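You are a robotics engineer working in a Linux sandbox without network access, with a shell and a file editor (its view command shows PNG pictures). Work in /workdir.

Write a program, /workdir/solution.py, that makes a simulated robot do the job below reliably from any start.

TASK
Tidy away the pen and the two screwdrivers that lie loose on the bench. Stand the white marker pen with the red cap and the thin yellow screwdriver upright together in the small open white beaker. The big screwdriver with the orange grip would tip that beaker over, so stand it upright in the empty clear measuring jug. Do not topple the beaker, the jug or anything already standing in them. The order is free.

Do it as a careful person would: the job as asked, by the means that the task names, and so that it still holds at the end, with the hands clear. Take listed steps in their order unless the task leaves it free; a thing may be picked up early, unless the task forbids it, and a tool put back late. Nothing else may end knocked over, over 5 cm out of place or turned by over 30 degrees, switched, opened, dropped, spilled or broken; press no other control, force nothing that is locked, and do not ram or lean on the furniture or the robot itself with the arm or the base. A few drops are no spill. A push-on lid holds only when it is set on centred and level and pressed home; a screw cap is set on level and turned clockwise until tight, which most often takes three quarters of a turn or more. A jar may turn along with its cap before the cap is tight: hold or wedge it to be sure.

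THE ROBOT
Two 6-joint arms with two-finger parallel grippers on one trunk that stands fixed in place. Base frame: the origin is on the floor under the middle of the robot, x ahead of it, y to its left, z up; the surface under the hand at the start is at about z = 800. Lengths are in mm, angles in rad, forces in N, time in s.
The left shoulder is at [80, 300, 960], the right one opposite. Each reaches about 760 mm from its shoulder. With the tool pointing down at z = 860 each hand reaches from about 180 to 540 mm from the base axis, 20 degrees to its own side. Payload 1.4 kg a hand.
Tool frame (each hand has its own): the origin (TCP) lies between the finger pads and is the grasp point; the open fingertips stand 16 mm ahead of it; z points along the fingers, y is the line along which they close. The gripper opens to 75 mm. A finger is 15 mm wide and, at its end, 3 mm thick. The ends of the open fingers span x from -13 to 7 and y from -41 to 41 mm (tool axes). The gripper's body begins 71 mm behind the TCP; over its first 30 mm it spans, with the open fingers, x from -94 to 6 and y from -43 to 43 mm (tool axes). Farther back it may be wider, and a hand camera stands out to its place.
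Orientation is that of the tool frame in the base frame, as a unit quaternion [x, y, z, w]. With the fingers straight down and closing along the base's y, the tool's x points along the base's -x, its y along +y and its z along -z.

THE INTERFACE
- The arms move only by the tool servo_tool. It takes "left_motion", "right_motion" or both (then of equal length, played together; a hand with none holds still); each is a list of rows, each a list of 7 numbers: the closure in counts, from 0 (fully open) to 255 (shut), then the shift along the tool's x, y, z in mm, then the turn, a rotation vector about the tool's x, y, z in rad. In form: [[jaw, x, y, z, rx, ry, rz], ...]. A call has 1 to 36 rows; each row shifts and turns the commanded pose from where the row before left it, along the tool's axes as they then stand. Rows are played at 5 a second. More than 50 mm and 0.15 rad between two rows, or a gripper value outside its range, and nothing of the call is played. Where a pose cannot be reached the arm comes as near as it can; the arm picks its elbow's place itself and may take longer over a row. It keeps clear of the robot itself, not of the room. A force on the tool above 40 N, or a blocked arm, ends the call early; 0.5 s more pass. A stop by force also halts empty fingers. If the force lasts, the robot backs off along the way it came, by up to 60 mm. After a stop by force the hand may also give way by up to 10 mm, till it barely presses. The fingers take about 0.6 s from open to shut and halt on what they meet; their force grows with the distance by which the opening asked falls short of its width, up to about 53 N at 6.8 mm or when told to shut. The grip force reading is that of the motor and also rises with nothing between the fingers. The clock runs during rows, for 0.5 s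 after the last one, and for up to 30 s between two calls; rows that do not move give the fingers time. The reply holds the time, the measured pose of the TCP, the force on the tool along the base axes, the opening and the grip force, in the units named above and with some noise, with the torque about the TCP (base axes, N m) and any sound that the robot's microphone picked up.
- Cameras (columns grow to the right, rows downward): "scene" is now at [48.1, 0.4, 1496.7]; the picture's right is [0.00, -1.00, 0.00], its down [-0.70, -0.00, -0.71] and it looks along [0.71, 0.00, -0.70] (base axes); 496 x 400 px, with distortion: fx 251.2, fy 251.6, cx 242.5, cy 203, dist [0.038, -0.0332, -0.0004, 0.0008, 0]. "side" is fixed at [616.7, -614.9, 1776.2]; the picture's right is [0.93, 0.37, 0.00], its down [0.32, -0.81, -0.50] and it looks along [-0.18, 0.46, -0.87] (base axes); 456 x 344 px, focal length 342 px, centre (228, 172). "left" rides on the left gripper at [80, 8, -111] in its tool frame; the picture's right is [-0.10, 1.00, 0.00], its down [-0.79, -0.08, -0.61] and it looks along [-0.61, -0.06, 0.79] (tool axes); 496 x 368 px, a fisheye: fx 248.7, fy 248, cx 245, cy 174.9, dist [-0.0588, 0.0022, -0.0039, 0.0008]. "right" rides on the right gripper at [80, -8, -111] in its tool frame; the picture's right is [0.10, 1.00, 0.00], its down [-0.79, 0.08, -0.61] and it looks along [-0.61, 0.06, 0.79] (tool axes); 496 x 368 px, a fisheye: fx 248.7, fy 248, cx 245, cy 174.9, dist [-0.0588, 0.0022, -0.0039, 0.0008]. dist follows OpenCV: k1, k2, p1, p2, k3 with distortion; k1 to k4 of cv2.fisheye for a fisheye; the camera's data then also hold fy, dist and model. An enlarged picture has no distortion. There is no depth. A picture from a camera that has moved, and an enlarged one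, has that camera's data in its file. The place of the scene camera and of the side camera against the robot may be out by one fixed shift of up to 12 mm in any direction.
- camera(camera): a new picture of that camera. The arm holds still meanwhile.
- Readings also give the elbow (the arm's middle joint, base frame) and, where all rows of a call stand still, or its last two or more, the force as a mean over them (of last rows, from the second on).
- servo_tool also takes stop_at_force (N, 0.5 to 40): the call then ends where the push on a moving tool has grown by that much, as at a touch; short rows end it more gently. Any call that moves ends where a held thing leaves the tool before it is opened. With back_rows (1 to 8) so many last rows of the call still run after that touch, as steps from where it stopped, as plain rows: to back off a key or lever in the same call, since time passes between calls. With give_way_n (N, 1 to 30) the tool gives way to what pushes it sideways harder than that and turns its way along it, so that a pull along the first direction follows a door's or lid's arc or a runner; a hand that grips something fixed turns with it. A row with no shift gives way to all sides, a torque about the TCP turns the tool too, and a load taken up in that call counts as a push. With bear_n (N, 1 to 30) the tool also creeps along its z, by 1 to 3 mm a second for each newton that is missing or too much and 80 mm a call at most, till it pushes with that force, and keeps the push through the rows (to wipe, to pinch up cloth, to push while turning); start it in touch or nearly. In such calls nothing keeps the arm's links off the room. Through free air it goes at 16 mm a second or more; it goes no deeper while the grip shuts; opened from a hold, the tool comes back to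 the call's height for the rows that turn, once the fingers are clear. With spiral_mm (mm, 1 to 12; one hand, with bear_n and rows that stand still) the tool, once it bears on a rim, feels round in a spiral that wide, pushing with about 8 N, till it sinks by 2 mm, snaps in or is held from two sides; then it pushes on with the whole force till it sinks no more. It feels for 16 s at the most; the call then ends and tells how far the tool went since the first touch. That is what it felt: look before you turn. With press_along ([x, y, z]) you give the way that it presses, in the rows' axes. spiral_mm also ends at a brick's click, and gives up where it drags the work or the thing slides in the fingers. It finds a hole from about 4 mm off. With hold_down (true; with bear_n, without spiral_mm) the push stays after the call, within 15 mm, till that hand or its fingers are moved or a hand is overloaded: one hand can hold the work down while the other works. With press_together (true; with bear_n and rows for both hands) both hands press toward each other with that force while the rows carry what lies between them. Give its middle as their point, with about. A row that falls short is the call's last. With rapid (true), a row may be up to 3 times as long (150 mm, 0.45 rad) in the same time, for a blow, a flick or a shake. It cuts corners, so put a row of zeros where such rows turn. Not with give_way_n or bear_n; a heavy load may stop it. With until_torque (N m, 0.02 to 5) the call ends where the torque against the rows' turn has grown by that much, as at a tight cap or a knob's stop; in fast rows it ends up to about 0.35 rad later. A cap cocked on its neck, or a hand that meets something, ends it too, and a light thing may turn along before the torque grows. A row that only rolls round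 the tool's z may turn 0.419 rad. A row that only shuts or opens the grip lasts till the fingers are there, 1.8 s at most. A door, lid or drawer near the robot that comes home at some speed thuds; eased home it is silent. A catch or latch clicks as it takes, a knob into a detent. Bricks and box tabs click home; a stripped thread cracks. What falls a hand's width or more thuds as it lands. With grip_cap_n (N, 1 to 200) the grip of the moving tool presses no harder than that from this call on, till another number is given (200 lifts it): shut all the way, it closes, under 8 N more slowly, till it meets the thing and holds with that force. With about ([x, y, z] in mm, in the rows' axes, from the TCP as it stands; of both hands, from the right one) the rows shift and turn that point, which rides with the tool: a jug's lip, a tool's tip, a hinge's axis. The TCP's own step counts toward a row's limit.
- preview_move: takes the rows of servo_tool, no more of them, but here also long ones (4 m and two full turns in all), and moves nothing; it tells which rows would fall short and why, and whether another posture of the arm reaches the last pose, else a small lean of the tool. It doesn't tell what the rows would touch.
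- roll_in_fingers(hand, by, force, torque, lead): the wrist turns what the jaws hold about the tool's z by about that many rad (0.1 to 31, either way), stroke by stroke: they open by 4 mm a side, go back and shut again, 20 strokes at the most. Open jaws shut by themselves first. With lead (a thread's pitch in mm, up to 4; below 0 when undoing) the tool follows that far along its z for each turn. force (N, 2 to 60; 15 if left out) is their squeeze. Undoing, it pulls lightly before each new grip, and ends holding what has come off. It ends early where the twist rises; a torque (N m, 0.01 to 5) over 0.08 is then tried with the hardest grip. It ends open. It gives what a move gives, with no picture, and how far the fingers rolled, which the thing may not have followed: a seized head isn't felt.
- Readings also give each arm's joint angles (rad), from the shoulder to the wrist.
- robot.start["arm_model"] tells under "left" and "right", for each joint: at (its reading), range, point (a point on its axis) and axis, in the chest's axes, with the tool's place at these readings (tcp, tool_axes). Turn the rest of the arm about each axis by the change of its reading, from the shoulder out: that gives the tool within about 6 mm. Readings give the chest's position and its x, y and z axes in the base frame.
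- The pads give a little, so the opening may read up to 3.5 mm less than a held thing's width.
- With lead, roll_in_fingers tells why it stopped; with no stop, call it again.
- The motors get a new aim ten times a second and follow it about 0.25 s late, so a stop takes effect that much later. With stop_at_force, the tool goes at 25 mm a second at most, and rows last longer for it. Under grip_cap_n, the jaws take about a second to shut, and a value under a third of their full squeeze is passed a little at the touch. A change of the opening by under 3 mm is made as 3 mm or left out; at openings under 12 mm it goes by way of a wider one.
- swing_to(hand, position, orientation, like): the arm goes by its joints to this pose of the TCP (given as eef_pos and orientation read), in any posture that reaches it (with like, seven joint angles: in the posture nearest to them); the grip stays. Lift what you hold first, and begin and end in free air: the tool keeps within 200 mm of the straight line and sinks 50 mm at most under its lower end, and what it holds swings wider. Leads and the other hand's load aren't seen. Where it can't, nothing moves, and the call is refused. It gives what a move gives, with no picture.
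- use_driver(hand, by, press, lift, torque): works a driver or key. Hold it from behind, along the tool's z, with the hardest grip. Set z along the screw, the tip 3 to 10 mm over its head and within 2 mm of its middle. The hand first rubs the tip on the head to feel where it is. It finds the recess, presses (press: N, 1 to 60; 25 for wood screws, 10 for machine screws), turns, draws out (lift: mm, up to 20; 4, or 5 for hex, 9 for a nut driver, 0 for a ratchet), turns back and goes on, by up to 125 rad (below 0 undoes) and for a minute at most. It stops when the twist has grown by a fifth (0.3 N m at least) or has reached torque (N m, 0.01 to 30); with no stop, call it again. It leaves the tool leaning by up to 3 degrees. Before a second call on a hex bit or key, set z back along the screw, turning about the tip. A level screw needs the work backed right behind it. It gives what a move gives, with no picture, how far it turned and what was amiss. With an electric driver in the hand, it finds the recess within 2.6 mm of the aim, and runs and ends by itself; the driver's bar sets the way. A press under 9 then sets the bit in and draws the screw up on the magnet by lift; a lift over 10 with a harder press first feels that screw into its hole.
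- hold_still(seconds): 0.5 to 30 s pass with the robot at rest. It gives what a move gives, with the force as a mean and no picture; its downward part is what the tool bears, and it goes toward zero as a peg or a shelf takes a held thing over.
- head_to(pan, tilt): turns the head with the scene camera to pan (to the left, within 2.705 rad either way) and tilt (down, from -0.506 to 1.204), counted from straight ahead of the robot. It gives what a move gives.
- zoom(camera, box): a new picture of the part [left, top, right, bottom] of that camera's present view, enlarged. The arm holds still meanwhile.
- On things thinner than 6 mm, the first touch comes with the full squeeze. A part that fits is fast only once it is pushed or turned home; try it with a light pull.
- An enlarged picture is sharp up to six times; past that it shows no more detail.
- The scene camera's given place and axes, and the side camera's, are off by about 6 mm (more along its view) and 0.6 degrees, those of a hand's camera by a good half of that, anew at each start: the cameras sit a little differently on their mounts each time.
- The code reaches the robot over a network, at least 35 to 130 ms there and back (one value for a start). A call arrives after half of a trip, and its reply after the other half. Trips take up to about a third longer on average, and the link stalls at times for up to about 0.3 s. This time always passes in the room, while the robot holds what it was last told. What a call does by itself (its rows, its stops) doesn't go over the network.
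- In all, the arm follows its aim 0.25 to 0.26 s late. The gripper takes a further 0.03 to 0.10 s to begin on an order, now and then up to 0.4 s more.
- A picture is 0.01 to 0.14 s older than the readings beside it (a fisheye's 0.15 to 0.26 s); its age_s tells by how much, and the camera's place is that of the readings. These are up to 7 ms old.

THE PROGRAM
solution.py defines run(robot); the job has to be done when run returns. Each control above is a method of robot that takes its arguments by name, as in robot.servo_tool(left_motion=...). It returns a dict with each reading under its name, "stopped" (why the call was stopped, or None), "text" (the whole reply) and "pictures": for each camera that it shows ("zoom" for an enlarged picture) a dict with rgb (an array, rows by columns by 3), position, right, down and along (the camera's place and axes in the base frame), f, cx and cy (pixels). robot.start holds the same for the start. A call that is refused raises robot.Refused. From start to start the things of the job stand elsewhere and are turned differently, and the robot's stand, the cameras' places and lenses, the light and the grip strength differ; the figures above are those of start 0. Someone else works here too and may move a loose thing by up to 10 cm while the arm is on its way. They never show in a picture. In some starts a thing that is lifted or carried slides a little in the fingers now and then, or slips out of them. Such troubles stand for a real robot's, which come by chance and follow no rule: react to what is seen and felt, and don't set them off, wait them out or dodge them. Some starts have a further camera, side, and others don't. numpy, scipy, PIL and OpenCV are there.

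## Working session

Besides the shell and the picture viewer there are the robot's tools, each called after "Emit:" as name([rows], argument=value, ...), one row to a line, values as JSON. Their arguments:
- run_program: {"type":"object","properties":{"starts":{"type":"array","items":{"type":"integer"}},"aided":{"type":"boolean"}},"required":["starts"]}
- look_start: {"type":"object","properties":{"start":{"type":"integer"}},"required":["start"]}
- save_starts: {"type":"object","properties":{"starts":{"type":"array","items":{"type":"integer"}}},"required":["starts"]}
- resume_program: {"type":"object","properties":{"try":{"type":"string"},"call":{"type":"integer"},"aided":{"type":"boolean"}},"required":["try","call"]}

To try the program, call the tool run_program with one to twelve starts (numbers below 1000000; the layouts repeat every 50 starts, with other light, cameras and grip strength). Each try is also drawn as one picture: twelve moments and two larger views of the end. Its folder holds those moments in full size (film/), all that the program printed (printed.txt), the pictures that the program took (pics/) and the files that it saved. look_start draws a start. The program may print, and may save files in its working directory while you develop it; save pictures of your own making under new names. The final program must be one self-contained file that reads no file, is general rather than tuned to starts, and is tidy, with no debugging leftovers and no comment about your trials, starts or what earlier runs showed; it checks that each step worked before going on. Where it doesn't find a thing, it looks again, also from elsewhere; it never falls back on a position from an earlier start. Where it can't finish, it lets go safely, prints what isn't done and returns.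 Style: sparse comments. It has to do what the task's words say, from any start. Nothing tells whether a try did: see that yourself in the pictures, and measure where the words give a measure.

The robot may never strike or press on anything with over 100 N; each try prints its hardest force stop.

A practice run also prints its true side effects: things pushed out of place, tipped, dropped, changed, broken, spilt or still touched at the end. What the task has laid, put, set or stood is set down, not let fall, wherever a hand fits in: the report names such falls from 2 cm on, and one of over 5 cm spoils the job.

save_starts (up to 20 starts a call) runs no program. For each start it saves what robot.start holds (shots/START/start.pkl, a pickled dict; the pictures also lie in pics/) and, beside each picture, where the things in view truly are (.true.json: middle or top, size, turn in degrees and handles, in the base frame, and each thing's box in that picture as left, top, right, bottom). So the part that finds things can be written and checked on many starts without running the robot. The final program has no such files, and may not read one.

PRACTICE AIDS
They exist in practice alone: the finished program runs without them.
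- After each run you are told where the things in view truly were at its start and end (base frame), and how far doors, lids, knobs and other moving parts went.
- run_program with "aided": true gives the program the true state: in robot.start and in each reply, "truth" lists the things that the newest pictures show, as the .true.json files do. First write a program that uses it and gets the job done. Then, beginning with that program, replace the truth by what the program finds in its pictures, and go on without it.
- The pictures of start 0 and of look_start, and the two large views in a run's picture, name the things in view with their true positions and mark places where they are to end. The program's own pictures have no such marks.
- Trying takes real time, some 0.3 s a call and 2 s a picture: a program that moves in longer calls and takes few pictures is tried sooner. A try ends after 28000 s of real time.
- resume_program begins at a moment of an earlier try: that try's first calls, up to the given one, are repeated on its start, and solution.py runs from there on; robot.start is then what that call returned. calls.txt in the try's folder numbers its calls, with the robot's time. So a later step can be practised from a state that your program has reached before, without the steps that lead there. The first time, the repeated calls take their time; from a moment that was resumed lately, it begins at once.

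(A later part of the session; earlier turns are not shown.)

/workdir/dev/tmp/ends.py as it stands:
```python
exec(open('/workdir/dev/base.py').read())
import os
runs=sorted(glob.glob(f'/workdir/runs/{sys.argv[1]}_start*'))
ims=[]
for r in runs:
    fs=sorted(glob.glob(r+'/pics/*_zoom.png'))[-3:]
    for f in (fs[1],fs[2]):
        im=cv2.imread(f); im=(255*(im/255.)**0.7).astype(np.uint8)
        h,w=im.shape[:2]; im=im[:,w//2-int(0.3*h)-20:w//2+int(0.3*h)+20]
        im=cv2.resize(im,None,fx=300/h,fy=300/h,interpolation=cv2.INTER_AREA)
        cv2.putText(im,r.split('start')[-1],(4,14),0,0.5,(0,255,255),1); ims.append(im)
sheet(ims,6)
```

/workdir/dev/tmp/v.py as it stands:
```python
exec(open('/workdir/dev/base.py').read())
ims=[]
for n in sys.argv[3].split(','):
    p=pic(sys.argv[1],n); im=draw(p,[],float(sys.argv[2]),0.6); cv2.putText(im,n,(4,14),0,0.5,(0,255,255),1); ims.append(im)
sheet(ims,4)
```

View /workdir/runs/036_start2005/film.png

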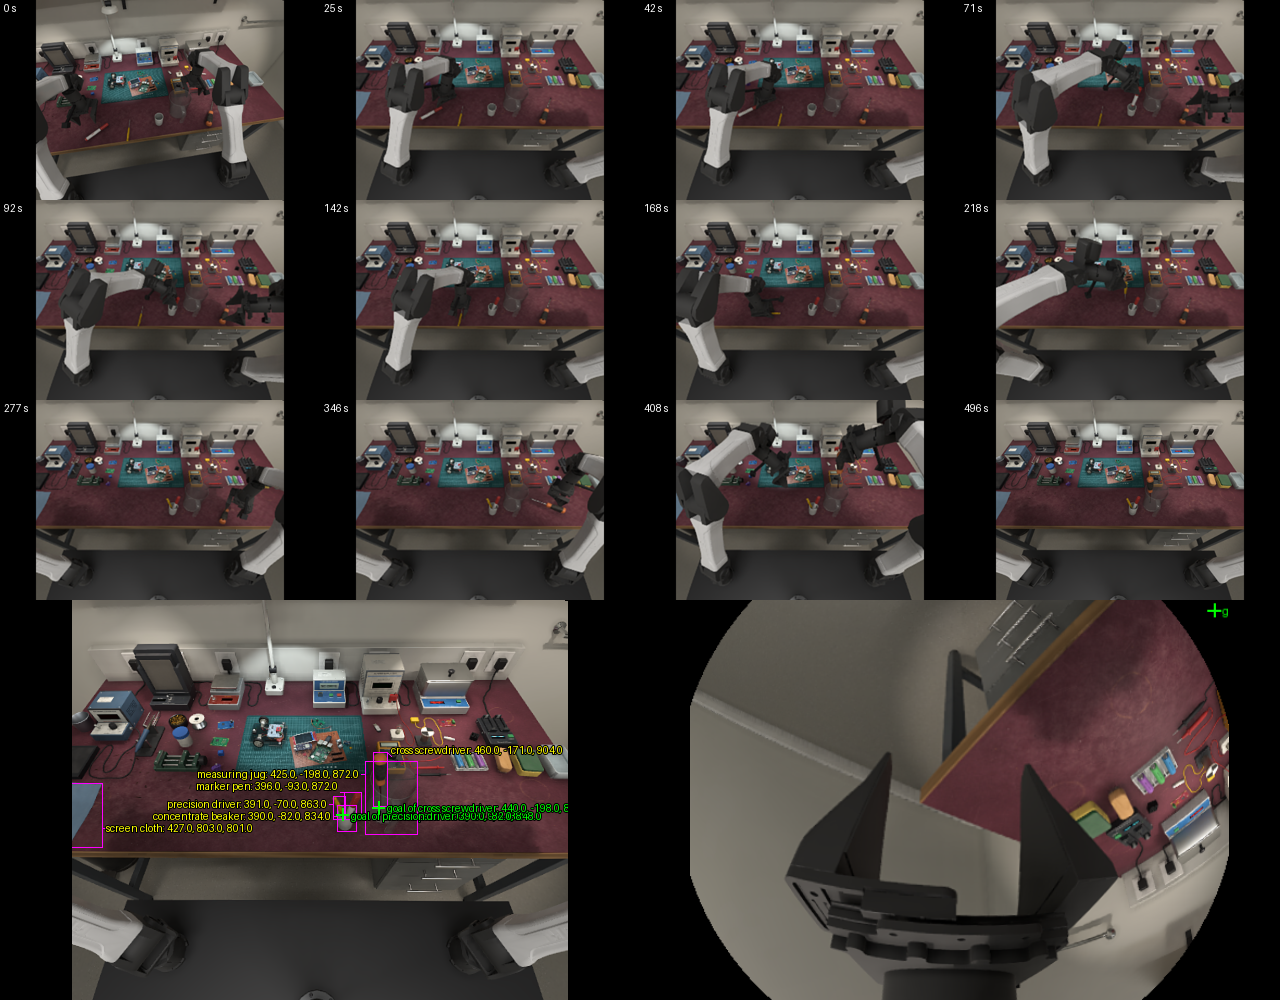

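Emit:
run_program(starts=[2053,2057,2061,2065,2069,2073,2077,2081,2085,2089,2093,2097], aided=false)

```text
start 2053: the program ran to its end; ended at 451 s after 394 calls; force stops 0; side effects: none; picture: runs/037_start2053/film.png
truly, at the start (base frame, mm): marker pen middle [561.0, 363.0, 809.0], turned -72.0 degrees; concentrate beaker middle [577.0, 124.0, 834.0], turned 73.0 degrees; precision driver middle [453.0, 423.0, 805.0], turned -165.0 degrees; cross screwdriver middle [463.0, -315.0, 815.0], turned 115.0 degrees; measuring jug middle [514.0, -81.0, 872.0], turned -83.0 degrees; meter probe middle [672.0, -288.0, 805.0], turned -90.0 degrees; meter probe middle [702.0, -288.0, 805.0], turned -90.0 degrees; probe lead middle [672.0, -145.0, 815.0]; lithium cell middle [730.0, -380.0, 812.0], turned -90.0 degrees; probe lead middle [743.0, -249.0, 809.0]; lithium cell middle [730.0, -414.0, 812.0], turned -90.0 degrees; cell tray middle [730.0, -415.0, 805.0], turned -90.0 degrees; multimeter dial middle [727.0, -150.0, 839.0], turned to 0.0 degrees (shut 0.0, open 120.0); lithium cell middle [730.0, -448.0, 812.0], turned -90.0 degrees; multimeter middle [739.0, -150.0, 820.0], turned -90.0 degrees; board brush middle [720.0, -515.0, 817.0], turned -10.0 degrees
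truly, at the end (base frame, mm): marker pen middle [590.0, 110.0, 872.0], turned -80.0 degrees; concentrate beaker middle [584.0, 121.0, 834.0], turned 73.0 degrees; precision driver middle [586.0, 132.0, 863.0], turned -116.0 degrees; cross screwdriver middle [543.0, -52.0, 905.0], turned -121.0 degrees; measuring jug middle [514.0, -80.0, 872.0], turned -83.0 degrees
truly, parts that move: multimeter dial turns from 0 (shut) to 120 (open) degrees: 0 at the start, 0 to 0 on the way, 0 at the end; vice screw turns from 0 (shut) to 1800 (open) degrees: 0 at the start, 0 to 0 on the way, 0 at the end; left robot wheel turns from 0 (shut) to 360 (open) degrees: -0 at the start, -0 to -0 on the way, -0 at the end; vice jaw slides from 0 (shut) to 30 (open) mm: 0 at the start, 0 to 0 on the way, 0 at the end; robot power switch slides from 0 (shut) to 8 (open) mm: -0 at the start, -0 to -0 on the way, -0 at the end; test motor disc turns from 0 (shut) to 360 (open) degrees: -0 at the start, -0 to -0 on the way, -0 at the end
Setback: the right arm was held up: stopped in row 7 (right hand): the held thing left the tool; the commanded pose is now the measured one.
Setback: the right arm was held up: stopped in row 12 (right hand): the held thing left the tool; the commanded pose is now the measured one.
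Done: the pen and the thin screwdriver stand in the beaker, the big screwdriver in the jug.

start 2057: the program ran to its end; ended at 449 s after 383 calls; force stops 0; side effects: none; picture: runs/037_start2057/film.png
truly, at the start (base frame, mm): marker pen middle [522.0, 330.0, 809.0], turned 114.0 degrees; concentrate beaker middle [428.0, -53.0, 834.0], turned -102.0 degrees; precision driver middle [439.0, 129.0, 805.0], turned 19.0 degrees; cross screwdriver middle [493.0, -415.0, 815.0], turned 12.0 degrees; measuring jug middle [534.0, -134.0, 872.0], turned 86.0 degrees; probe lead middle [622.0, -245.0, 815.0]; meter probe middle [622.0, -388.0, 805.0], turned -90.0 degrees; meter probe middle [652.0, -388.0, 805.0], turned -90.0 degrees; multimeter dial middle [677.0, -250.0, 839.0], turned to 0.0 degrees (shut 0.0, open 120.0); multimeter middle [689.0, -250.0, 820.0], turned -90.0 degrees; probe lead middle [693.0, -349.0, 809.0]; screen cloth middle [477.0, 803.0, 801.0], its own corners [[361.0, 912.0, 801.0], [367.0, 694.0, 802.0], [587.0, 699.0, 801.0], [581.0, 917.0, 801.0]], 100% lying open; board vice middle [670.0, 470.0, 820.0], turned -90.0 degrees; vice jaw middle [670.0, 443.0, 826.0], slid to 0.0 (shut 0.0, open 30.0); lithium cell middle [680.0, -480.0, 812.0], turned -90.0 degrees; vice screw middle [670.0, 401.0, 822.0], turned to 0.0 degrees (shut 0.0, open 1800.0)
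truly, at the end (base frame, mm): marker pen middle [416.0, -59.0, 871.0], turned -158.0 degrees; concentrate beaker middle [428.0, -54.0, 834.0], turned -96.0 degrees; precision driver middle [418.0, -43.0, 868.0], turned -63.0 degrees; cross screwdriver middle [559.0, -160.0, 905.0], turned 154.0 degrees; measuring jug middle [534.0, -134.0, 872.0], turned 86.0 degrees; screen cloth middle [477.0, 803.0, 801.0], its own corners [[361.0, 912.0, 801.0], [367.0, 694.0, 802.0], [587.0, 699.0, 801.0], [581.0, 917.0, 801.0]], 100% lying open
truly, parts that move: multimeter dial turns from 0 (shut) to 120 (open) degrees: 0 at the start, 0 to 0 on the way, 0 at the end; vice jaw slides from 0 (shut) to 30 (open) mm: 0 at the start, 0 to 0 on the way, 0 at the end; vice screw turns from 0 (shut) to 1800 (open) degrees: 0 at the start, 0 to 0 on the way, 0 at the end; test motor disc turns from 0 (shut) to 360 (open) degrees: -0 at the start, -0 to -0 on the way, -0 at the end; left robot wheel turns from 0 (shut) to 360 (open) degrees: -0 at the start, -0 to -0 on the way, -0 at the end
Done: the pen and the thin screwdriver stand in the beaker, the big screwdriver in the jug.

start 2061: the program ran to its end; ended at 390 s after 328 calls; force stops 0; side effects: none; picture: runs/037_start2061/film.png
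truly, at the start (base frame, mm): marker pen middle [606.0, 285.0, 809.0], turned -105.0 degrees; concentrate beaker middle [627.0, 42.0, 834.0], turned -74.0 degrees; precision driver middle [483.0, 375.0, 805.0], turned -53.0 degrees; cross screwdriver middle [525.0, -414.0, 815.0], turned 11.0 degrees; measuring jug middle [539.0, -196.0, 872.0], turned 0.0 degrees; servo motor middle [695.0, 385.0, 813.0], turned -55.0 degrees; vice screw middle [720.0, 451.0, 822.0], turned to 0.0 degrees (shut 0.0, open 1800.0); meter probe middle [672.0, -338.0, 805.0], turned -90.0 degrees; vice jaw middle [720.0, 493.0, 826.0], slid to 0.0 (shut 0.0, open 30.0); probe lead middle [672.0, -195.0, 815.0]; relay middle [765.0, 385.0, 809.0], turned -80.0 degrees; board vice middle [720.0, 520.0, 820.0], turned -90.0 degrees; meter probe middle [702.0, -338.0, 805.0], turned -90.0 degrees; left robot wheel middle [803.0, 256.0, 822.0], turned to -0.0 degrees (shut 0.0, open 360.0); multimeter dial middle [727.0, -200.0, 839.0], turned to 0.0 degrees (shut 0.0, open 120.0); probe lead middle [743.0, -299.0, 809.0]
truly, at the end (base frame, mm): marker pen middle [637.0, 27.0, 871.0], turned -114.0 degrees; concentrate beaker middle [638.0, 38.0, 834.0], turned -75.0 degrees; precision driver middle [647.0, 46.0, 863.0], turned -157.0 degrees; cross screwdriver middle [555.0, -189.0, 906.0], turned -178.0 degrees; measuring jug middle [539.0, -196.0, 872.0], turned 0.0 degrees
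truly, parts that move: vice screw turns from 0 (shut) to 1800 (open) degrees: 0 at the start, 0 to 0 on the way, 0 at the end; vice jaw slides from 0 (shut) to 30 (open) mm: 0 at the start, 0 to 0 on the way, 0 at the end; left robot wheel turns from 0 (shut) to 360 (open) degrees: -0 at the start, -0 to -0 on the way, -0 at the end; multimeter dial turns from 0 (shut) to 120 (open) degrees: 0 at the start, 0 to 0 on the way, 0 at the end; robot power switch slides from 0 (shut) to 8 (open) mm: -0 at the start, -0 to -0 on the way, -0 at the end; test motor disc turns from 0 (shut) to 360 (open) degrees: -0 at the start, -0 to -0 on the way, -0 at the end
Setback: the marker pen is not where it was.
Done: the pen and the thin screwdriver stand in the beaker, the big screwdriver in the jug.

start 2065: the program ran to its end; ended at 466 s after 402 calls; force stops 0; side effects: none; picture: runs/037_start2065/film.png
truly, at the start (base frame, mm): marker pen middle [611.0, 264.0, 809.0], turned 122.0 degrees; concentrate beaker middle [534.0, 2.0, 834.0], turned -1.0 degrees; precision driver middle [465.0, 231.0, 805.0], turned 143.0 degrees; cross screwdriver middle [494.0, -323.0, 815.0], turned 178.0 degrees; measuring jug middle [491.0, -161.0, 872.0], turned -9.0 degrees; probe lead middle [672.0, -245.0, 815.0]; meter probe middle [672.0, -388.0, 805.0], turned -90.0 degrees; servo motor middle [695.0, 335.0, 813.0], turned -55.0 degrees; meter probe middle [702.0, -388.0, 805.0], turned -90.0 degrees; multimeter dial middle [727.0, -250.0, 839.0], turned to 0.0 degrees (shut 0.0, open 120.0); vice screw middle [720.0, 401.0, 822.0], turned to 0.0 degrees (shut 0.0, open 1800.0); multimeter middle [739.0, -250.0, 820.0], turned -90.0 degrees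; vice jaw middle [720.0, 443.0, 826.0], slid to 0.0 (shut 0.0, open 30.0); probe lead middle [743.0, -349.0, 809.0]; board vice middle [720.0, 470.0, 820.0], turned -90.0 degrees; relay middle [765.0, 335.0, 809.0], turned -80.0 degrees
truly, at the end (base frame, mm): marker pen middle [529.0, -8.0, 870.0], turned -168.0 degrees; concentrate beaker middle [540.0, -1.0, 834.0], turned 0.0 degrees; precision driver middle [547.0, 10.0, 863.0], turned -146.0 degrees; cross screwdriver middle [505.0, -155.0, 905.0], turned 177.0 degrees; measuring jug middle [491.0, -161.0, 872.0], turned -9.0 degrees; screen cloth middle [527.0, 803.0, 801.0], its own corners [[411.0, 912.0, 801.0], [417.0, 694.0, 802.0], [637.0, 699.0, 801.0], [631.0, 917.0, 801.0]], 100% lying open
truly, parts that move: multimeter dial turns from 0 (shut) to 120 (open) degrees: 0 at the start, 0 to 0 on the way, 0 at the end; vice screw turns from 0 (shut) to 1800 (open) degrees: 0 at the start, 0 to 0 on the way, 0 at the end; vice jaw slides from 0 (shut) to 30 (open) mm: 0 at the start, 0 to 0 on the way, 0 at the end; test motor disc turns from 0 (shut) to 360 (open) degrees: -0 at the start, -0 to -0 on the way, -0 at the end; left robot wheel turns from 0 (shut) to 360 (open) degrees: -0 at the start, -0 to -0 on the way, -0 at the end; robot power switch slides from 0 (shut) to 8 (open) mm: -0 at the start, -0 to -0 on the way, -0 at the end
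Done: the pen and the thin screwdriver stand in the beaker, the big screwdriver in the jug.

start 2069: the program ran to its end; ended at 541 s after 462 calls; force stops 0; side effects: none; picture: runs/037_start2069/film.png
truly, at the start (base frame, mm): marker pen middle [543.0, 258.0, 809.0], turned -151.0 degrees; concentrate beaker middle [473.0, 57.0, 834.0], turned 22.0 degrees; precision driver middle [473.0, 350.0, 805.0], turned 4.0 degrees; cross screwdriver middle [504.0, -303.0, 815.0], turned -56.0 degrees; measuring jug middle [481.0, -97.0, 872.0], turned -13.0 degrees; meter probe middle [672.0, -338.0, 805.0], turned -90.0 degrees; probe lead middle [672.0, -195.0, 815.0]; meter probe middle [702.0, -338.0, 805.0], turned -90.0 degrees; servo motor middle [695.0, 385.0, 813.0], turned -55.0 degrees; multimeter dial middle [727.0, -200.0, 839.0], turned to 0.0 degrees (shut 0.0, open 120.0); probe lead middle [743.0, -299.0, 809.0]; vice screw middle [720.0, 451.0, 822.0], turned to 0.0 degrees (shut 0.0, open 1800.0); multimeter middle [739.0, -200.0, 820.0], turned -90.0 degrees; lithium cell middle [730.0, -430.0, 812.0], turned -90.0 degrees; lithium cell middle [730.0, -464.0, 812.0], turned -90.0 degrees; vice jaw middle [720.0, 493.0, 826.0], slid to 0.0 (shut 0.0, open 30.0)
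truly, at the end (base frame, mm): marker pen middle [493.0, 46.0, 872.0], turned -40.0 degrees; concentrate beaker middle [484.0, 53.0, 834.0], turned 22.0 degrees; precision driver middle [490.0, 63.0, 863.0], turned -144.0 degrees; cross screwdriver middle [497.0, -92.0, 906.0], turned -178.0 degrees; measuring jug middle [481.0, -97.0, 872.0], turned -13.0 degrees
truly, parts that move: multimeter dial turns from 0 (shut) to 120 (open) degrees: 0 at the start, 0 to 0 on the way, 0 at the end; vice screw turns from 0 (shut) to 1800 (open) degrees: 0 at the start, 0 to 0 on the way, 0 at the end; vice jaw slides from 0 (shut) to 30 (open) mm: 0 at the start, 0 to 0 on the way, 0 at the end; left robot wheel turns from 0 (shut) to 360 (open) degrees: -0 at the start, -0 to -0 on the way, -0 at the end; robot power switch slides from 0 (shut) to 8 (open) mm: -0 at the start, -0 to -0 on the way, -0 at the end; test motor disc turns from 0 (shut) to 360 (open) degrees: -0 at the start, -0 to -0 on the way, -0 at the end
Setback: the left arm was held up: stopped in row 7 (left hand): the held thing left the tool; the commanded pose is now the measured one.
Done: the pen and the thin screwdriver stand in the beaker, the big screwdriver in the jug.

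start 2073: the program ran to its end; ended at 475 s after 407 calls; force stops 0; side effects: none; picture: runs/037_start2073/film.png
truly, at the start (base frame, mm): marker pen middle [532.0, 253.0, 809.0], turned 137.0 degrees; concentrate beaker middle [414.0, 83.0, 834.0], turned -133.0 degrees; precision driver middle [527.0, 155.0, 805.0], turned -3.0 degrees; cross screwdriver middle [507.0, -444.0, 815.0], turned 133.0 degrees; measuring jug middle [473.0, -108.0, 872.0], turned -25.0 degrees; meter probe middle [622.0, -338.0, 805.0], turned -90.0 degrees; probe lead middle [622.0, -195.0, 815.0]; meter probe middle [652.0, -338.0, 805.0], turned -90.0 degrees; servo motor middle [645.0, 385.0, 813.0], turned -55.0 degrees; multimeter dial middle [677.0, -200.0, 839.0], turned to 0.0 degrees (shut 0.0, open 120.0); probe lead middle [693.0, -299.0, 809.0]; multimeter middle [689.0, -200.0, 820.0], turned -90.0 degrees; lithium cell middle [680.0, -430.0, 812.0], turned -90.0 degrees; vice screw middle [670.0, 451.0, 822.0], turned to 0.0 degrees (shut 0.0, open 1800.0); lithium cell middle [680.0, -464.0, 812.0], turned -90.0 degrees; cell tray middle [680.0, -465.0, 805.0], turned -90.0 degrees
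truly, at the end (base frame, mm): marker pen middle [418.0, 67.0, 872.0], turned -105.0 degrees; concentrate beaker middle [418.0, 79.0, 834.0], turned -134.0 degrees; precision driver middle [430.0, 81.0, 863.0], turned 166.0 degrees; cross screwdriver middle [490.0, -100.0, 905.0], turned -177.0 degrees; measuring jug middle [473.0, -108.0, 872.0], turned -25.0 degrees; screen cloth middle [477.0, 853.0, 801.0], its own corners [[361.0, 962.0, 801.0], [367.0, 744.0, 802.0], [587.0, 749.0, 801.0], [581.0, 967.0, 801.0]], 100% lying open
truly, parts that move: multimeter dial turns from 0 (shut) to 120 (open) degrees: 0 at the start, 0 to 0 on the way, 0 at the end; vice screw turns from 0 (shut) to 1800 (open) degrees: 0 at the start, 0 to 0 on the way, 0 at the end; test motor disc turns from 0 (shut) to 360 (open) degrees: -0 at the start, -0 to -0 on the way, -0 at the end; left robot wheel turns from 0 (shut) to 360 (open) degrees: -0 at the start, -0 to -0 on the way, -0 at the end; vice jaw slides from 0 (shut) to 30 (open) mm: 0 at the start, 0 to 0 on the way, 0 at the end; robot power switch slides from 0 (shut) to 8 (open) mm: -0 at the start, -0 to -0 on the way, -0 at the end; charge button slides from 0 (shut) to 3 (open) mm: -0 at the start, -0 to -0 on the way, -0 at the end
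Setback: the marker pen is not where it was.
Setback: the left arm was held up: stopped in row 6 (left hand): the held thing left the tool; the commanded pose is now the measured one.
Done: the pen and the thin screwdriver stand in the beaker, the big screwdriver in the jug.

start 2077: the program ran to its end; ended at 451 s after 394 calls; force stops 0; side effects: none; picture: runs/037_start2077/film.png
truly, at the start (base frame, mm): marker pen middle [615.0, 317.0, 809.0], turned -100.0 degrees; concentrate beaker middle [639.0, -7.0, 834.0], turned -34.0 degrees; precision driver middle [460.0, 193.0, 805.0], turned -20.0 degrees; cross screwdriver middle [525.0, -333.0, 815.0], turned -71.0 degrees; measuring jug middle [493.0, -47.0, 872.0], turned -68.0 degrees; meter probe middle [672.0, -288.0, 805.0], turned -90.0 degrees; meter probe middle [702.0, -288.0, 805.0], turned -90.0 degrees; probe lead middle [672.0, -145.0, 815.0]; servo motor middle [695.0, 435.0, 813.0], turned -55.0 degrees; lithium cell middle [730.0, -380.0, 812.0], turned -90.0 degrees; probe lead middle [743.0, -249.0, 809.0]; lithium cell middle [730.0, -414.0, 812.0], turned -90.0 degrees; cell tray middle [730.0, -415.0, 805.0], turned -90.0 degrees; multimeter dial middle [727.0, -150.0, 839.0], turned to 0.0 degrees (shut 0.0, open 120.0); lithium cell middle [730.0, -448.0, 812.0], turned -90.0 degrees; multimeter middle [739.0, -150.0, 820.0], turned -90.0 degrees
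truly, at the end (base frame, mm): marker pen middle [648.0, -21.0, 872.0], turned -86.0 degrees; concentrate beaker middle [645.0, -9.0, 834.0], turned -34.0 degrees; precision driver middle [632.0, -4.0, 868.0], turned -1.0 degrees; cross screwdriver middle [514.0, -21.0, 905.0], turned -135.0 degrees; measuring jug middle [493.0, -47.0, 872.0], turned -68.0 degrees
truly, parts that move: multimeter dial turns from 0 (shut) to 120 (open) degrees: 0 at the start, 0 to 0 on the way, 0 at the end; left robot wheel turns from 0 (shut) to 360 (open) degrees: -0 at the start, -0 to -0 on the way, -0 at the end; vice screw turns from 0 (shut) to 1800 (open) degrees: 0 at the start, 0 to 0 on the way, 0 at the end; vice jaw slides from 0 (shut) to 30 (open) mm: 0 at the start, 0 to 0 on the way, 0 at the end; robot power switch slides from 0 (shut) to 8 (open) mm: -0 at the start, -0 to -0 on the way, -0 at the end; test motor disc turns from 0 (shut) to 360 (open) degrees: -0 at the start, -0 to -0 on the way, -0 at the end
Setback: no way to take hold of the marker pen.
Done: the pen and the thin screwdriver stand in the beaker, the big screwdriver in the jug.

start 2081: the program ran to its end; ended at 500 s after 462 calls; force stops 0; side effects: none; picture: runs/037_start2081/film.png
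truly, at the start (base frame, mm): marker pen middle [595.0, 220.0, 809.0], turned -50.0 degrees; concentrate beaker middle [489.0, 103.0, 834.0], turned -80.0 degrees; precision driver middle [497.0, 320.0, 805.0], turned -8.0 degrees; cross screwdriver middle [493.0, -282.0, 815.0], turned 29.0 degrees; measuring jug middle [501.0, -93.0, 872.0], turned 144.0 degrees; meter probe middle [672.0, -338.0, 805.0], turned -90.0 degrees; probe lead middle [672.0, -195.0, 815.0]; meter probe middle [702.0, -338.0, 805.0], turned -90.0 degrees; servo motor middle [695.0, 385.0, 813.0], turned -55.0 degrees; multimeter dial middle [727.0, -200.0, 839.0], turned to 0.0 degrees (shut 0.0, open 120.0); probe lead middle [743.0, -299.0, 809.0]; vice screw middle [720.0, 451.0, 822.0], turned to 0.0 degrees (shut 0.0, open 1800.0); multimeter middle [739.0, -200.0, 820.0], turned -90.0 degrees; lithium cell middle [730.0, -430.0, 812.0], turned -90.0 degrees; lithium cell middle [730.0, -464.0, 812.0], turned -90.0 degrees; cell tray middle [730.0, -465.0, 805.0], turned -90.0 degrees
truly, at the end (base frame, mm): marker pen middle [496.0, 86.0, 871.0], turned -116.0 degrees; concentrate beaker middle [499.0, 97.0, 834.0], turned -78.0 degrees; precision driver middle [501.0, 110.0, 864.0], turned -130.0 degrees; cross screwdriver middle [539.0, -86.0, 905.0], turned -119.0 degrees; measuring jug middle [501.0, -93.0, 872.0], turned 144.0 degrees
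truly, parts that move: multimeter dial turns from 0 (shut) to 120 (open) degrees: 0 at the start, 0 to 0 on the way, 0 at the end; vice screw turns from 0 (shut) to 1800 (open) degrees: 0 at the start, 0 to 0 on the way, 0 at the end; left robot wheel turns from 0 (shut) to 360 (open) degrees: -0 at the start, -0 to -0 on the way, -0 at the end; vice jaw slides from 0 (shut) to 30 (open) mm: 0 at the start, 0 to 0 on the way, 0 at the end; robot power switch slides from 0 (shut) to 8 (open) mm: -0 at the start, -0 to -0 on the way, -0 at the end
Setback: the marker pen is not where it was.
Done: the pen and the thin screwdriver stand in the beaker, the big screwdriver in the jug.

start 2085: the program ran to its end; ended at 451 s after 383 calls; force stops 0; side effects: none; picture: runs/037_start2085/film.png
truly, at the start (base frame, mm): marker pen middle [570.0, 356.0, 809.0], turned 91.0 degrees; concentrate beaker middle [535.0, 105.0, 834.0], turned -71.0 degrees; precision driver middle [458.0, 356.0, 805.0], turned 114.0 degrees; cross screwdriver middle [446.0, -288.0, 815.0], turned -162.0 degrees; measuring jug middle [477.0, -28.0, 872.0], turned 170.0 degrees; meter probe middle [622.0, -338.0, 805.0], turned -90.0 degrees; probe lead middle [622.0, -195.0, 815.0]; meter probe middle [652.0, -338.0, 805.0], turned -90.0 degrees; multimeter dial middle [677.0, -200.0, 839.0], turned to 0.0 degrees (shut 0.0, open 120.0); probe lead middle [693.0, -299.0, 809.0]; multimeter middle [689.0, -200.0, 820.0], turned -90.0 degrees; lithium cell middle [680.0, -430.0, 812.0], turned -90.0 degrees; lithium cell middle [680.0, -464.0, 812.0], turned -90.0 degrees; cell tray middle [680.0, -465.0, 805.0], turned -90.0 degrees; screen cloth middle [477.0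, 853.0, 801.0], its own corners [[361.0, 962.0, 801.0], [367.0, 744.0, 802.0], [587.0, 749.0, 801.0], [581.0, 967.0, 801.0]], 100% lying open; lithium cell middle [680.0, -498.0, 812.0], turned -90.0 degrees
truly, at the end (base frame, mm): marker pen middle [532.0, 88.0, 871.0], turned -126.0 degrees; concentrate beaker middle [538.0, 100.0, 834.0], turned -72.0 degrees; precision driver middle [549.0, 105.0, 863.0], turned -180.0 degrees; cross screwdriver middle [519.0, -14.0, 906.0], turned -154.0 degrees; measuring jug middle [477.0, -28.0, 872.0], turned 170.0 degrees; screen cloth middle [477.0, 853.0, 801.0], its own corners [[361.0, 962.0, 801.0], [367.0, 744.0, 802.0], [587.0, 749.0, 801.0], [581.0, 967.0, 801.0]], 100% lying open
truly, parts that move: multimeter dial turns from 0 (shut) to 120 (open) degrees: 0 at the start, 0 to 0 on the way, 0 at the end; test motor disc turns from 0 (shut) to 360 (open) degrees: -0 at the start, -0 to -0 on the way, -0 at the end; vice screw turns from 0 (shut) to 1800 (open) degrees: 0 at the start, 0 to 0 on the way, 0 at the end; vice jaw slides from 0 (shut) to 30 (open) mm: 0 at the start, 0 to 0 on the way, 0 at the end; left robot wheel turns from 0 (shut) to 360 (open) degrees: -0 at the start, -0 to -0 on the way, -0 at the end; robot power switch slides from 0 (shut) to 8 (open) mm: -0 at the start, -0 to -0 on the way, -0 at the end
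Setback: the thin screwdriver is not where it was.
Done: the pen and the thin screwdriver stand in the beaker, the big screwdriver in the jug.

start 2089: the program ran to its end; ended at 385 s after 360 calls; force stops 0; side effects: none; picture: runs/037_start2089/film.png
truly, at the start (base frame, mm): marker pen middle [552.0, 276.0, 809.0], turned -158.0 degrees; concentrate beaker middle [571.0, 167.0, 834.0], turned -5.0 degrees; precision driver middle [459.0, 298.0, 805.0], turned -85.0 degrees; cross screwdriver middle [430.0, -462.0, 815.0], turned 116.0 degrees; measuring jug middle [434.0, -151.0, 872.0], turned -148.0 degrees; meter probe middle [622.0, -338.0, 805.0], turned -90.0 degrees; probe lead middle [622.0, -195.0, 815.0]; meter probe middle [652.0, -338.0, 805.0], turned -90.0 degrees; servo motor middle [645.0, 385.0, 813.0], turned -55.0 degrees; multimeter dial middle [677.0, -200.0, 839.0], turned to 0.0 degrees (shut 0.0, open 120.0); probe lead middle [693.0, -299.0, 809.0]; multimeter middle [689.0, -200.0, 820.0], turned -90.0 degrees; vice screw middle [670.0, 451.0, 822.0], turned to 0.0 degrees (shut 0.0, open 1800.0); lithium cell middle [680.0, -430.0, 812.0], turned -90.0 degrees; lithium cell middle [680.0, -464.0, 812.0], turned -90.0 degrees; cell tray middle [680.0, -465.0, 805.0], turned -90.0 degrees
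truly, at the end (base frame, mm): marker pen middle [566.0, 156.0, 870.0], turned -172.0 degrees; concentrate beaker middle [578.0, 162.0, 834.0], turned -8.0 degrees; precision driver middle [589.0, 167.0, 863.0], turned -177.0 degrees; cross screwdriver middle [450.0, -116.0, 904.0], turned -75.0 degrees; measuring jug middle [434.0, -151.0, 872.0], turned -148.0 degrees; screen cloth middle [477.0, 853.0, 801.0], its own corners [[361.0, 962.0, 801.0], [367.0, 744.0, 802.0], [587.0, 749.0, 801.0], [581.0, 967.0, 801.0]], 100% lying open
truly, parts that move: multimeter dial turns from 0 (shut) to 120 (open) degrees: 0 at the start, 0 to 0 on the way, 0 at the end; vice screw turns from 0 (shut) to 1800 (open) degrees: 0 at the start, 0 to 0 on the way, 0 at the end; test motor disc turns from 0 (shut) to 360 (open) degrees: -0 at the start, -0 to -0 on the way, -0 at the end; left robot wheel turns from 0 (shut) to 360 (open) degrees: -0 at the start, -0 to -0 on the way, -0 at the end; vice jaw slides from 0 (shut) to 30 (open) mm: 0 at the start, 0 to 0 on the way, 0 at the end; robot power switch slides from 0 (shut) to 8 (open) mm: -0 at the start, -0 to -0 on the way, -0 at the end; charge button slides from 0 (shut) to 3 (open) mm: -0 at the start, -0 to -0 on the way, -0 at the end
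Done: the pen and the thin screwdriver stand in the beaker, the big screwdriver in the jug.

start 2093: the program ran to its end; ended at 379 s after 336 calls; force stops 0; side effects: none; picture: runs/037_start2093/film.png
truly, at the start (base frame, mm): marker pen middle [499.0, 220.0, 809.0], turned -120.0 degrees; concentrate beaker middle [462.0, 89.0, 834.0], turned -131.0 degrees; precision driver middle [376.0, 281.0, 805.0], turned -89.0 degrees; cross screwdriver middle [482.0, -311.0, 815.0], turned 26.0 degrees; measuring jug middle [448.0, -84.0, 872.0], turned -6.0 degrees; meter probe middle [622.0, -338.0, 805.0], turned -90.0 degrees; probe lead middle [622.0, -195.0, 815.0]; meter probe middle [652.0, -338.0, 805.0], turned -90.0 degrees; servo motor middle [645.0, 385.0, 813.0], turned -55.0 degrees; multimeter dial middle [677.0, -200.0, 839.0], turned to 0.0 degrees (shut 0.0, open 120.0); probe lead middle [693.0, -299.0, 809.0]; multimeter middle [689.0, -200.0, 820.0], turned -90.0 degrees; vice screw middle [670.0, 451.0, 822.0], turned to 0.0 degrees (shut 0.0, open 1800.0); lithium cell middle [680.0, -430.0, 812.0], turned -90.0 degrees; lithium cell middle [680.0, -464.0, 812.0], turned -90.0 degrees; cell tray middle [680.0, -465.0, 805.0], turned -90.0 degrees
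truly, at the end (base frame, mm): marker pen middle [472.0, 71.0, 872.0], turned 118.0 degrees; concentrate beaker middle [467.0, 83.0, 834.0], turned -132.0 degrees; precision driver middle [479.0, 88.0, 863.0], turned 177.0 degrees; cross screwdriver middle [460.0, -83.0, 905.0], turned -176.0 degrees; measuring jug middle [448.0, -84.0, 872.0], turned -6.0 degrees; screen cloth middle [477.0, 853.0, 801.0], its own corners [[361.0, 962.0, 801.0], [367.0, 744.0, 802.0], [587.0, 749.0, 801.0], [581.0, 967.0, 801.0]], 100% lying open
truly, parts that move: multimeter dial turns from 0 (shut) to 120 (open) degrees: 0 at the start, 0 to 0 on the way, 0 at the end; vice screw turns from 0 (shut) to 1800 (open) degrees: 0 at the start, 0 to 0 on the way, 0 at the end; test motor disc turns from 0 (shut) to 360 (open) degrees: -0 at the start, -0 to -0 on the way, -0 at the end; left robot wheel turns from 0 (shut) to 360 (open) degrees: -0 at the start, -0 to -0 on the way, -0 at the end; vice jaw slides from 0 (shut) to 30 (open) mm: 0 at the start, 0 to 0 on the way, 0 at the end; robot power switch slides from 0 (shut) to 8 (open) mm: -0 at the start, -0 to -0 on the way, -0 at the end
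Setback: the thin screwdriver is not where it was.
Done: the pen and the thin screwdriver stand in the beaker, the big screwdriver in the jug.

start 2097: the program ran to its end; ended at 374 s after 355 calls; force stops 0; side effects: none; picture: runs/037_start2097/film.png
truly, at the start (base frame, mm): marker pen middle [572.0, 371.0, 809.0], turned 144.0 degrees; concentrate beaker middle [615.0, 58.0, 834.0], turned 117.0 degrees; precision driver middle [537.0, 190.0, 805.0], turned -69.0 degrees; cross screwdriver middle [466.0, -242.0, 815.0], turned 128.0 degrees; measuring jug middle [472.0, -12.0, 872.0], turned 0.0 degrees; meter probe middle [672.0, -288.0, 805.0], turned -90.0 degrees; meter probe middle [702.0, -288.0, 805.0], turned -90.0 degrees; probe lead middle [672.0, -145.0, 815.0]; lithium cell middle [730.0, -380.0, 812.0], turned -90.0 degrees; probe lead middle [743.0, -249.0, 809.0]; lithium cell middle [730.0, -414.0, 812.0], turned -90.0 degrees; cell tray middle [730.0, -415.0, 805.0], turned -90.0 degrees; multimeter dial middle [727.0, -150.0, 839.0], turned to 0.0 degrees (shut 0.0, open 120.0); lithium cell middle [730.0, -448.0, 812.0], turned -90.0 degrees; multimeter middle [739.0, -150.0, 820.0], turned -90.0 degrees; board brush middle [720.0, -515.0, 817.0], turned -10.0 degrees
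truly, at the end (base frame, mm): marker pen middle [611.0, 45.0, 871.0], turned -130.0 degrees; concentrate beaker middle [617.0, 57.0, 834.0], turned 117.0 degrees; precision driver middle [606.0, 60.0, 863.0], turned 7.0 degrees; cross screwdriver middle [475.0, 11.0, 905.0], turned -119.0 degrees; measuring jug middle [472.0, -12.0, 872.0], turned 0.0 degrees
truly, parts that move: multimeter dial turns from 0 (shut) to 120 (open) degrees: 0 at the start, 0 to 0 on the way, 0 at the end; vice screw turns from 0 (shut) to 1800 (open) degrees: 0 at the start, 0 to 0 on the way, 0 at the end; vice jaw slides from 0 (shut) to 30 (open) mm: 0 at the start, 0 to 0 on the way, 0 at the end; left robot wheel turns from 0 (shut) to 360 (open) degrees: -0 at the start, -0 to -0 on the way, -0 at the end; robot power switch slides from 0 (shut) to 8 (open) mm: -0 at the start, -0 to -0 on the way, -0 at the end; test motor disc turns from 0 (shut) to 360 (open) degrees: -0 at the start, -0 to -0 on the way, -0 at the end
Done: the pen and the thin screwdriver stand in the beaker, the big screwdriver in the jug.
```

```bash
cd /workdir/dev; python tmp/ends.py 037; cp m1.png m2.png; sed -n 1,45p /workdir/runs/037_start2077/calls.txt | awk '{printf "%s:%s:%s ", $1,$2,$4}'; echo; ls /workdir/runs/037_start2077/pics | grep png | head -24 | tr '\n' ' '
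```

```text
1:1.4:servo_tool 2:2.5:servo_tool 3:6.1:servo_tool 4:7.6:servo_tool 5:8.8:servo_tool 6:12.5:servo_tool 7:13.7:head_to 8:13.8:camera 9:14.0:zoom 10:14.1:zoom 11:14.5:zoom 12:14.9:zoom 13:15.3:zoom 14:15.8:zoom 15:16.9:zoom 16:25.6:servo_tool 17:26.6:servo_tool 18:27.4:servo_tool 19:28.2:servo_tool 20:28.4:camera 21:29.5:servo_tool 22:30.4:servo_tool 23:31.2:servo_tool 24:32.0:servo_tool 25:32.9:servo_tool 26:33.7:servo_tool 27:34.5:servo_tool 28:35.4:servo_tool 29:35.5:camera 30:36.7:servo_tool 31:36.9:zoom 32:37.0:zoom 33:38.2:servo_tool 34:39.0:servo_tool 35:39.9:servo_tool 36:40.7:servo_tool 37:41.8:servo_tool 38:42.8:servo_tool 39:43.7:servo_tool 40:44.5:servo_tool 41:45.3:servo_tool 42:46.2:servo_tool 43:46.3:camera 44:48.2:servo_tool 45:50.3:servo_tool 
000_left.png 000_right.png 000_scene.png 000_side.png 010_scene.png 011_zoom.png 012_zoom.png 013_zoom.png 014_zoom.png 015_zoom.png 016_zoom.png 017_zoom.png 023_left.png 033_left.png 036_zoom.png 037_zoom.png 049_left.png 054_left.png 055_zoom.png 056_zoom.png 063_right.png 064_zoom.png 066_left.png 067_zoom.png 
```

View /workdir/dev/m2.png

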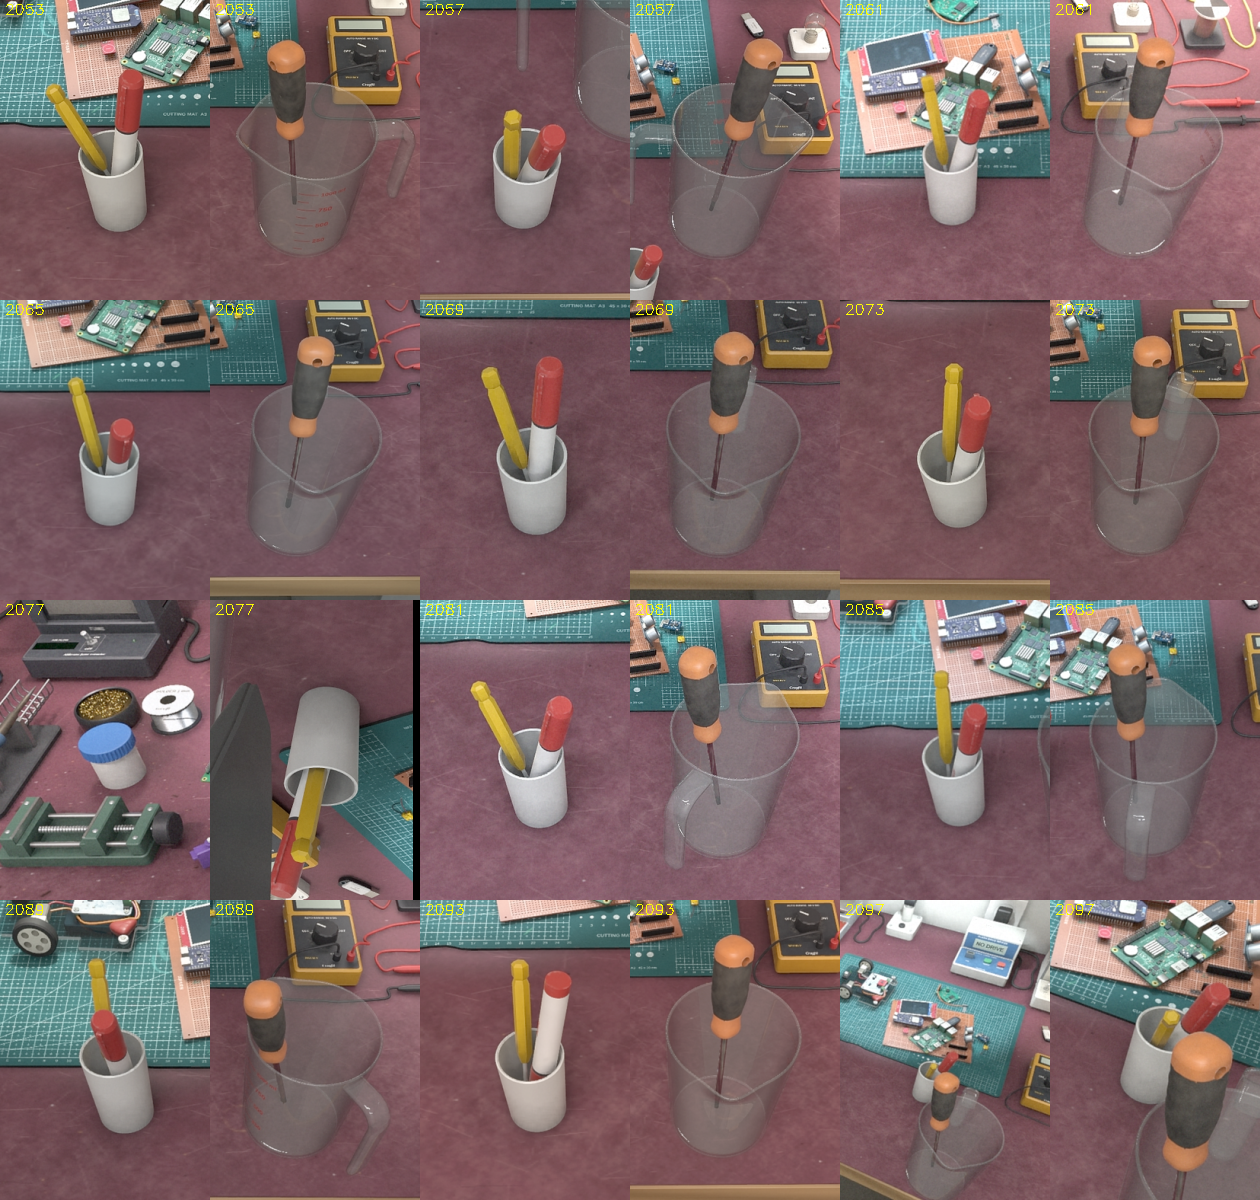

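```bash
cd /workdir/dev; ls /workdir/runs/037_start2077/pics | grep png | tr '\n' ' ' | sed 's/.png//g; s/_zoom/z/g'; echo; awk '$4!="servo_tool"{printf "%s:%s:%s ", $1,$2,substr($4,1,1)}' /workdir/runs/037_start2077/calls.txt; python tmp/v.py 037_start2077 0.62 011,023,033,049,054,055,063,064,066,067
```

```text
000_left 000_right 000_scene 000_side 010_scene 011z 012z 013z 014z 015z 016z 017z 023_left 033_left 036z 037z 049_left 054_left 055z 056z 063_right 064z 066_left 067z 068_right 069z 071z 072_right 074z 080z 082_right 083z 090z 091_right 092z 096z 097_right 098z 106z 107_right 108z 113z 114_right 115z 131z 132z 133z 134z 135z 136z 137z 141_left 143z 144z 154_left 158_left 162_left 178z 179z 180z 181z 182z 183z 184z 190_left 192z 193z 201_left 206_left 207z 208z 214_right 215z 217_left 218z 219_right 220z 222z 224_right 225z 230z 231_right 232z 235z 236_right 237z 243z 245_right 246z 250z 251_right 252z 263z 264z 265z 266z 267z 268z 269z 275_right 279_right 281z 282z 293_right 299_right 300z 301z 307_left 308z 310_right 311z 312_left 313z 315z 316_left 317z 326z 327_left 328z 335z 336_left 337z 343z 344_left 345z 358z 359z 360z 361z 362z 363z 364z 366_scene 367z 368z 369z 370z 372_scene 373z 374z 375z 377_scene 378z 379z 380z 383_left 386_left 387z 390_scene 391z 392z 393z 394z 395z 396z 397z 398z 399z 401_scene 402z 403z 404z 405z 406z 407z 408z 410_scene 411z 412z 413z 414z 416_scene 417z 418z 419z 422_left 425_left 426z 429_scene 
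7:13.7:h 8:13.8:c 9:14.0:z 10:14.1:z 11:14.5:z 12:14.9:z 13:15.3:z 14:15.8:z 15:16.9:z 20:28.4:c 29:35.5:c 31:36.9:z 32:37.0:z 43:46.3:c 47:51.3:c 48:51.5:z 49:51.6:z 54:68.0:c 55:68.1:z 57:69.2:c 58:69.4:z 59:69.6:c 60:69.7:z 62:71.8:z 63:72.0:c 64:72.1:z 70:77.1:z 71:77.3:c 72:77.5:z 78:83.0:z 79:83.2:c 80:83.4:z 84:86.5:z 85:86.7:c 86:86.8:z 93:93.1:z 94:93.2:c 95:93.4:z 99:96.5:z 100:96.7:c 101:96.8:z 113:125.3:z 114:125.5:z 115:125.9:z 116:126.3:z 117:126.6:z 118:127.2:z 119:128.9:z 122:147.0:c 124:148.7:z 125:148.9:z 134:156.5:c 138:161.3:c 141:167.8:c 155:189.6:z 156:189.8:z 157:190.3:z 158:190.8:z 159:191.0:z 160:191.5:z 161:192.9:z 166:211.3:c 168:212.5:z 169:212.7:z 177:219.4:c 181:223.9:c 182:224.2:z 183:224.4:z 188:243.8:c 189:243.9:z 191:245.0:c 192:245.2:z 193:245.5:c 194:245.7:z 196:248.1:z 197:248.3:c 198:248.4:z 203:252.6:z 204:252.8:c 205:253.0:z 208:255.2:z 209:255.4:c 210:255.6:z 216:261.2:z 217:261.4:c 218:261.5:z 222:265.0:z 223:265.2:c 224:265.4:z 234:291.5:z 235:291.6:z 236:292.1:z 237:292.6:z 238:292.9:z 239:293.2:z 240:294.7:z 245:306.7:c 249:310.6:c 251:312.7:z 252:312.9:z 262:321.4:c 268:329.0:c 269:329.3:z 270:329.5:z 275:347.9:c 276:348.0:z 278:349.1:c 279:349.3:z 280:349.5:c 281:349.6:z 283:351.9:z 284:352.1:c 285:352.3:z 293:358.9:z 294:359.1:c 295:359.2:z 302:366.3:z 303:366.5:c 304:366.6:z 310:372.4:z 311:372.6:c 312:372.7:z 323:398.9:z 324:399.1:z 325:399.6:z 326:400.1:z 327:400.3:z 328:400.6:z 329:401.3:z 330:402.9:h 331:403.1:c 332:403.2:z 333:403.4:z 334:403.8:z 335:404.0:z 336:405.9:h 337:406.1:c 338:406.2:z 339:406.4:z 340:406.8:z 341:408.4:h 342:408.5:c 343:408.6:z 344:408.8:z 345:409.1:z 348:412.6:c 351:416.7:c 352:417.2:z 354:423.2:h 355:423.4:c 356:424.3:z 357:424.5:z 358:424.9:z 359:425.5:z 360:425.8:z 361:426.4:z 362:426.7:z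 363:427.0:z 364:427.7:z 365:429.4:h 366:429.5:c 367:429.7:z 368:429.8:z 369:430.3:z 370:430.5:z 371:430.7:z 372:431.3:z 373:431.6:z 374:433.5:h 375:433.6:c 376:433.8:z 377:433.9:z 378:434.4:z 379:434.6:z 380:436.2:h 381:436.4:c 382:436.5:z 383:436.6:z 384:437.1:z 387:440.6:c 390:444.6:c 391:445.1:z 393:450.9:h 394:451.1:c 
```

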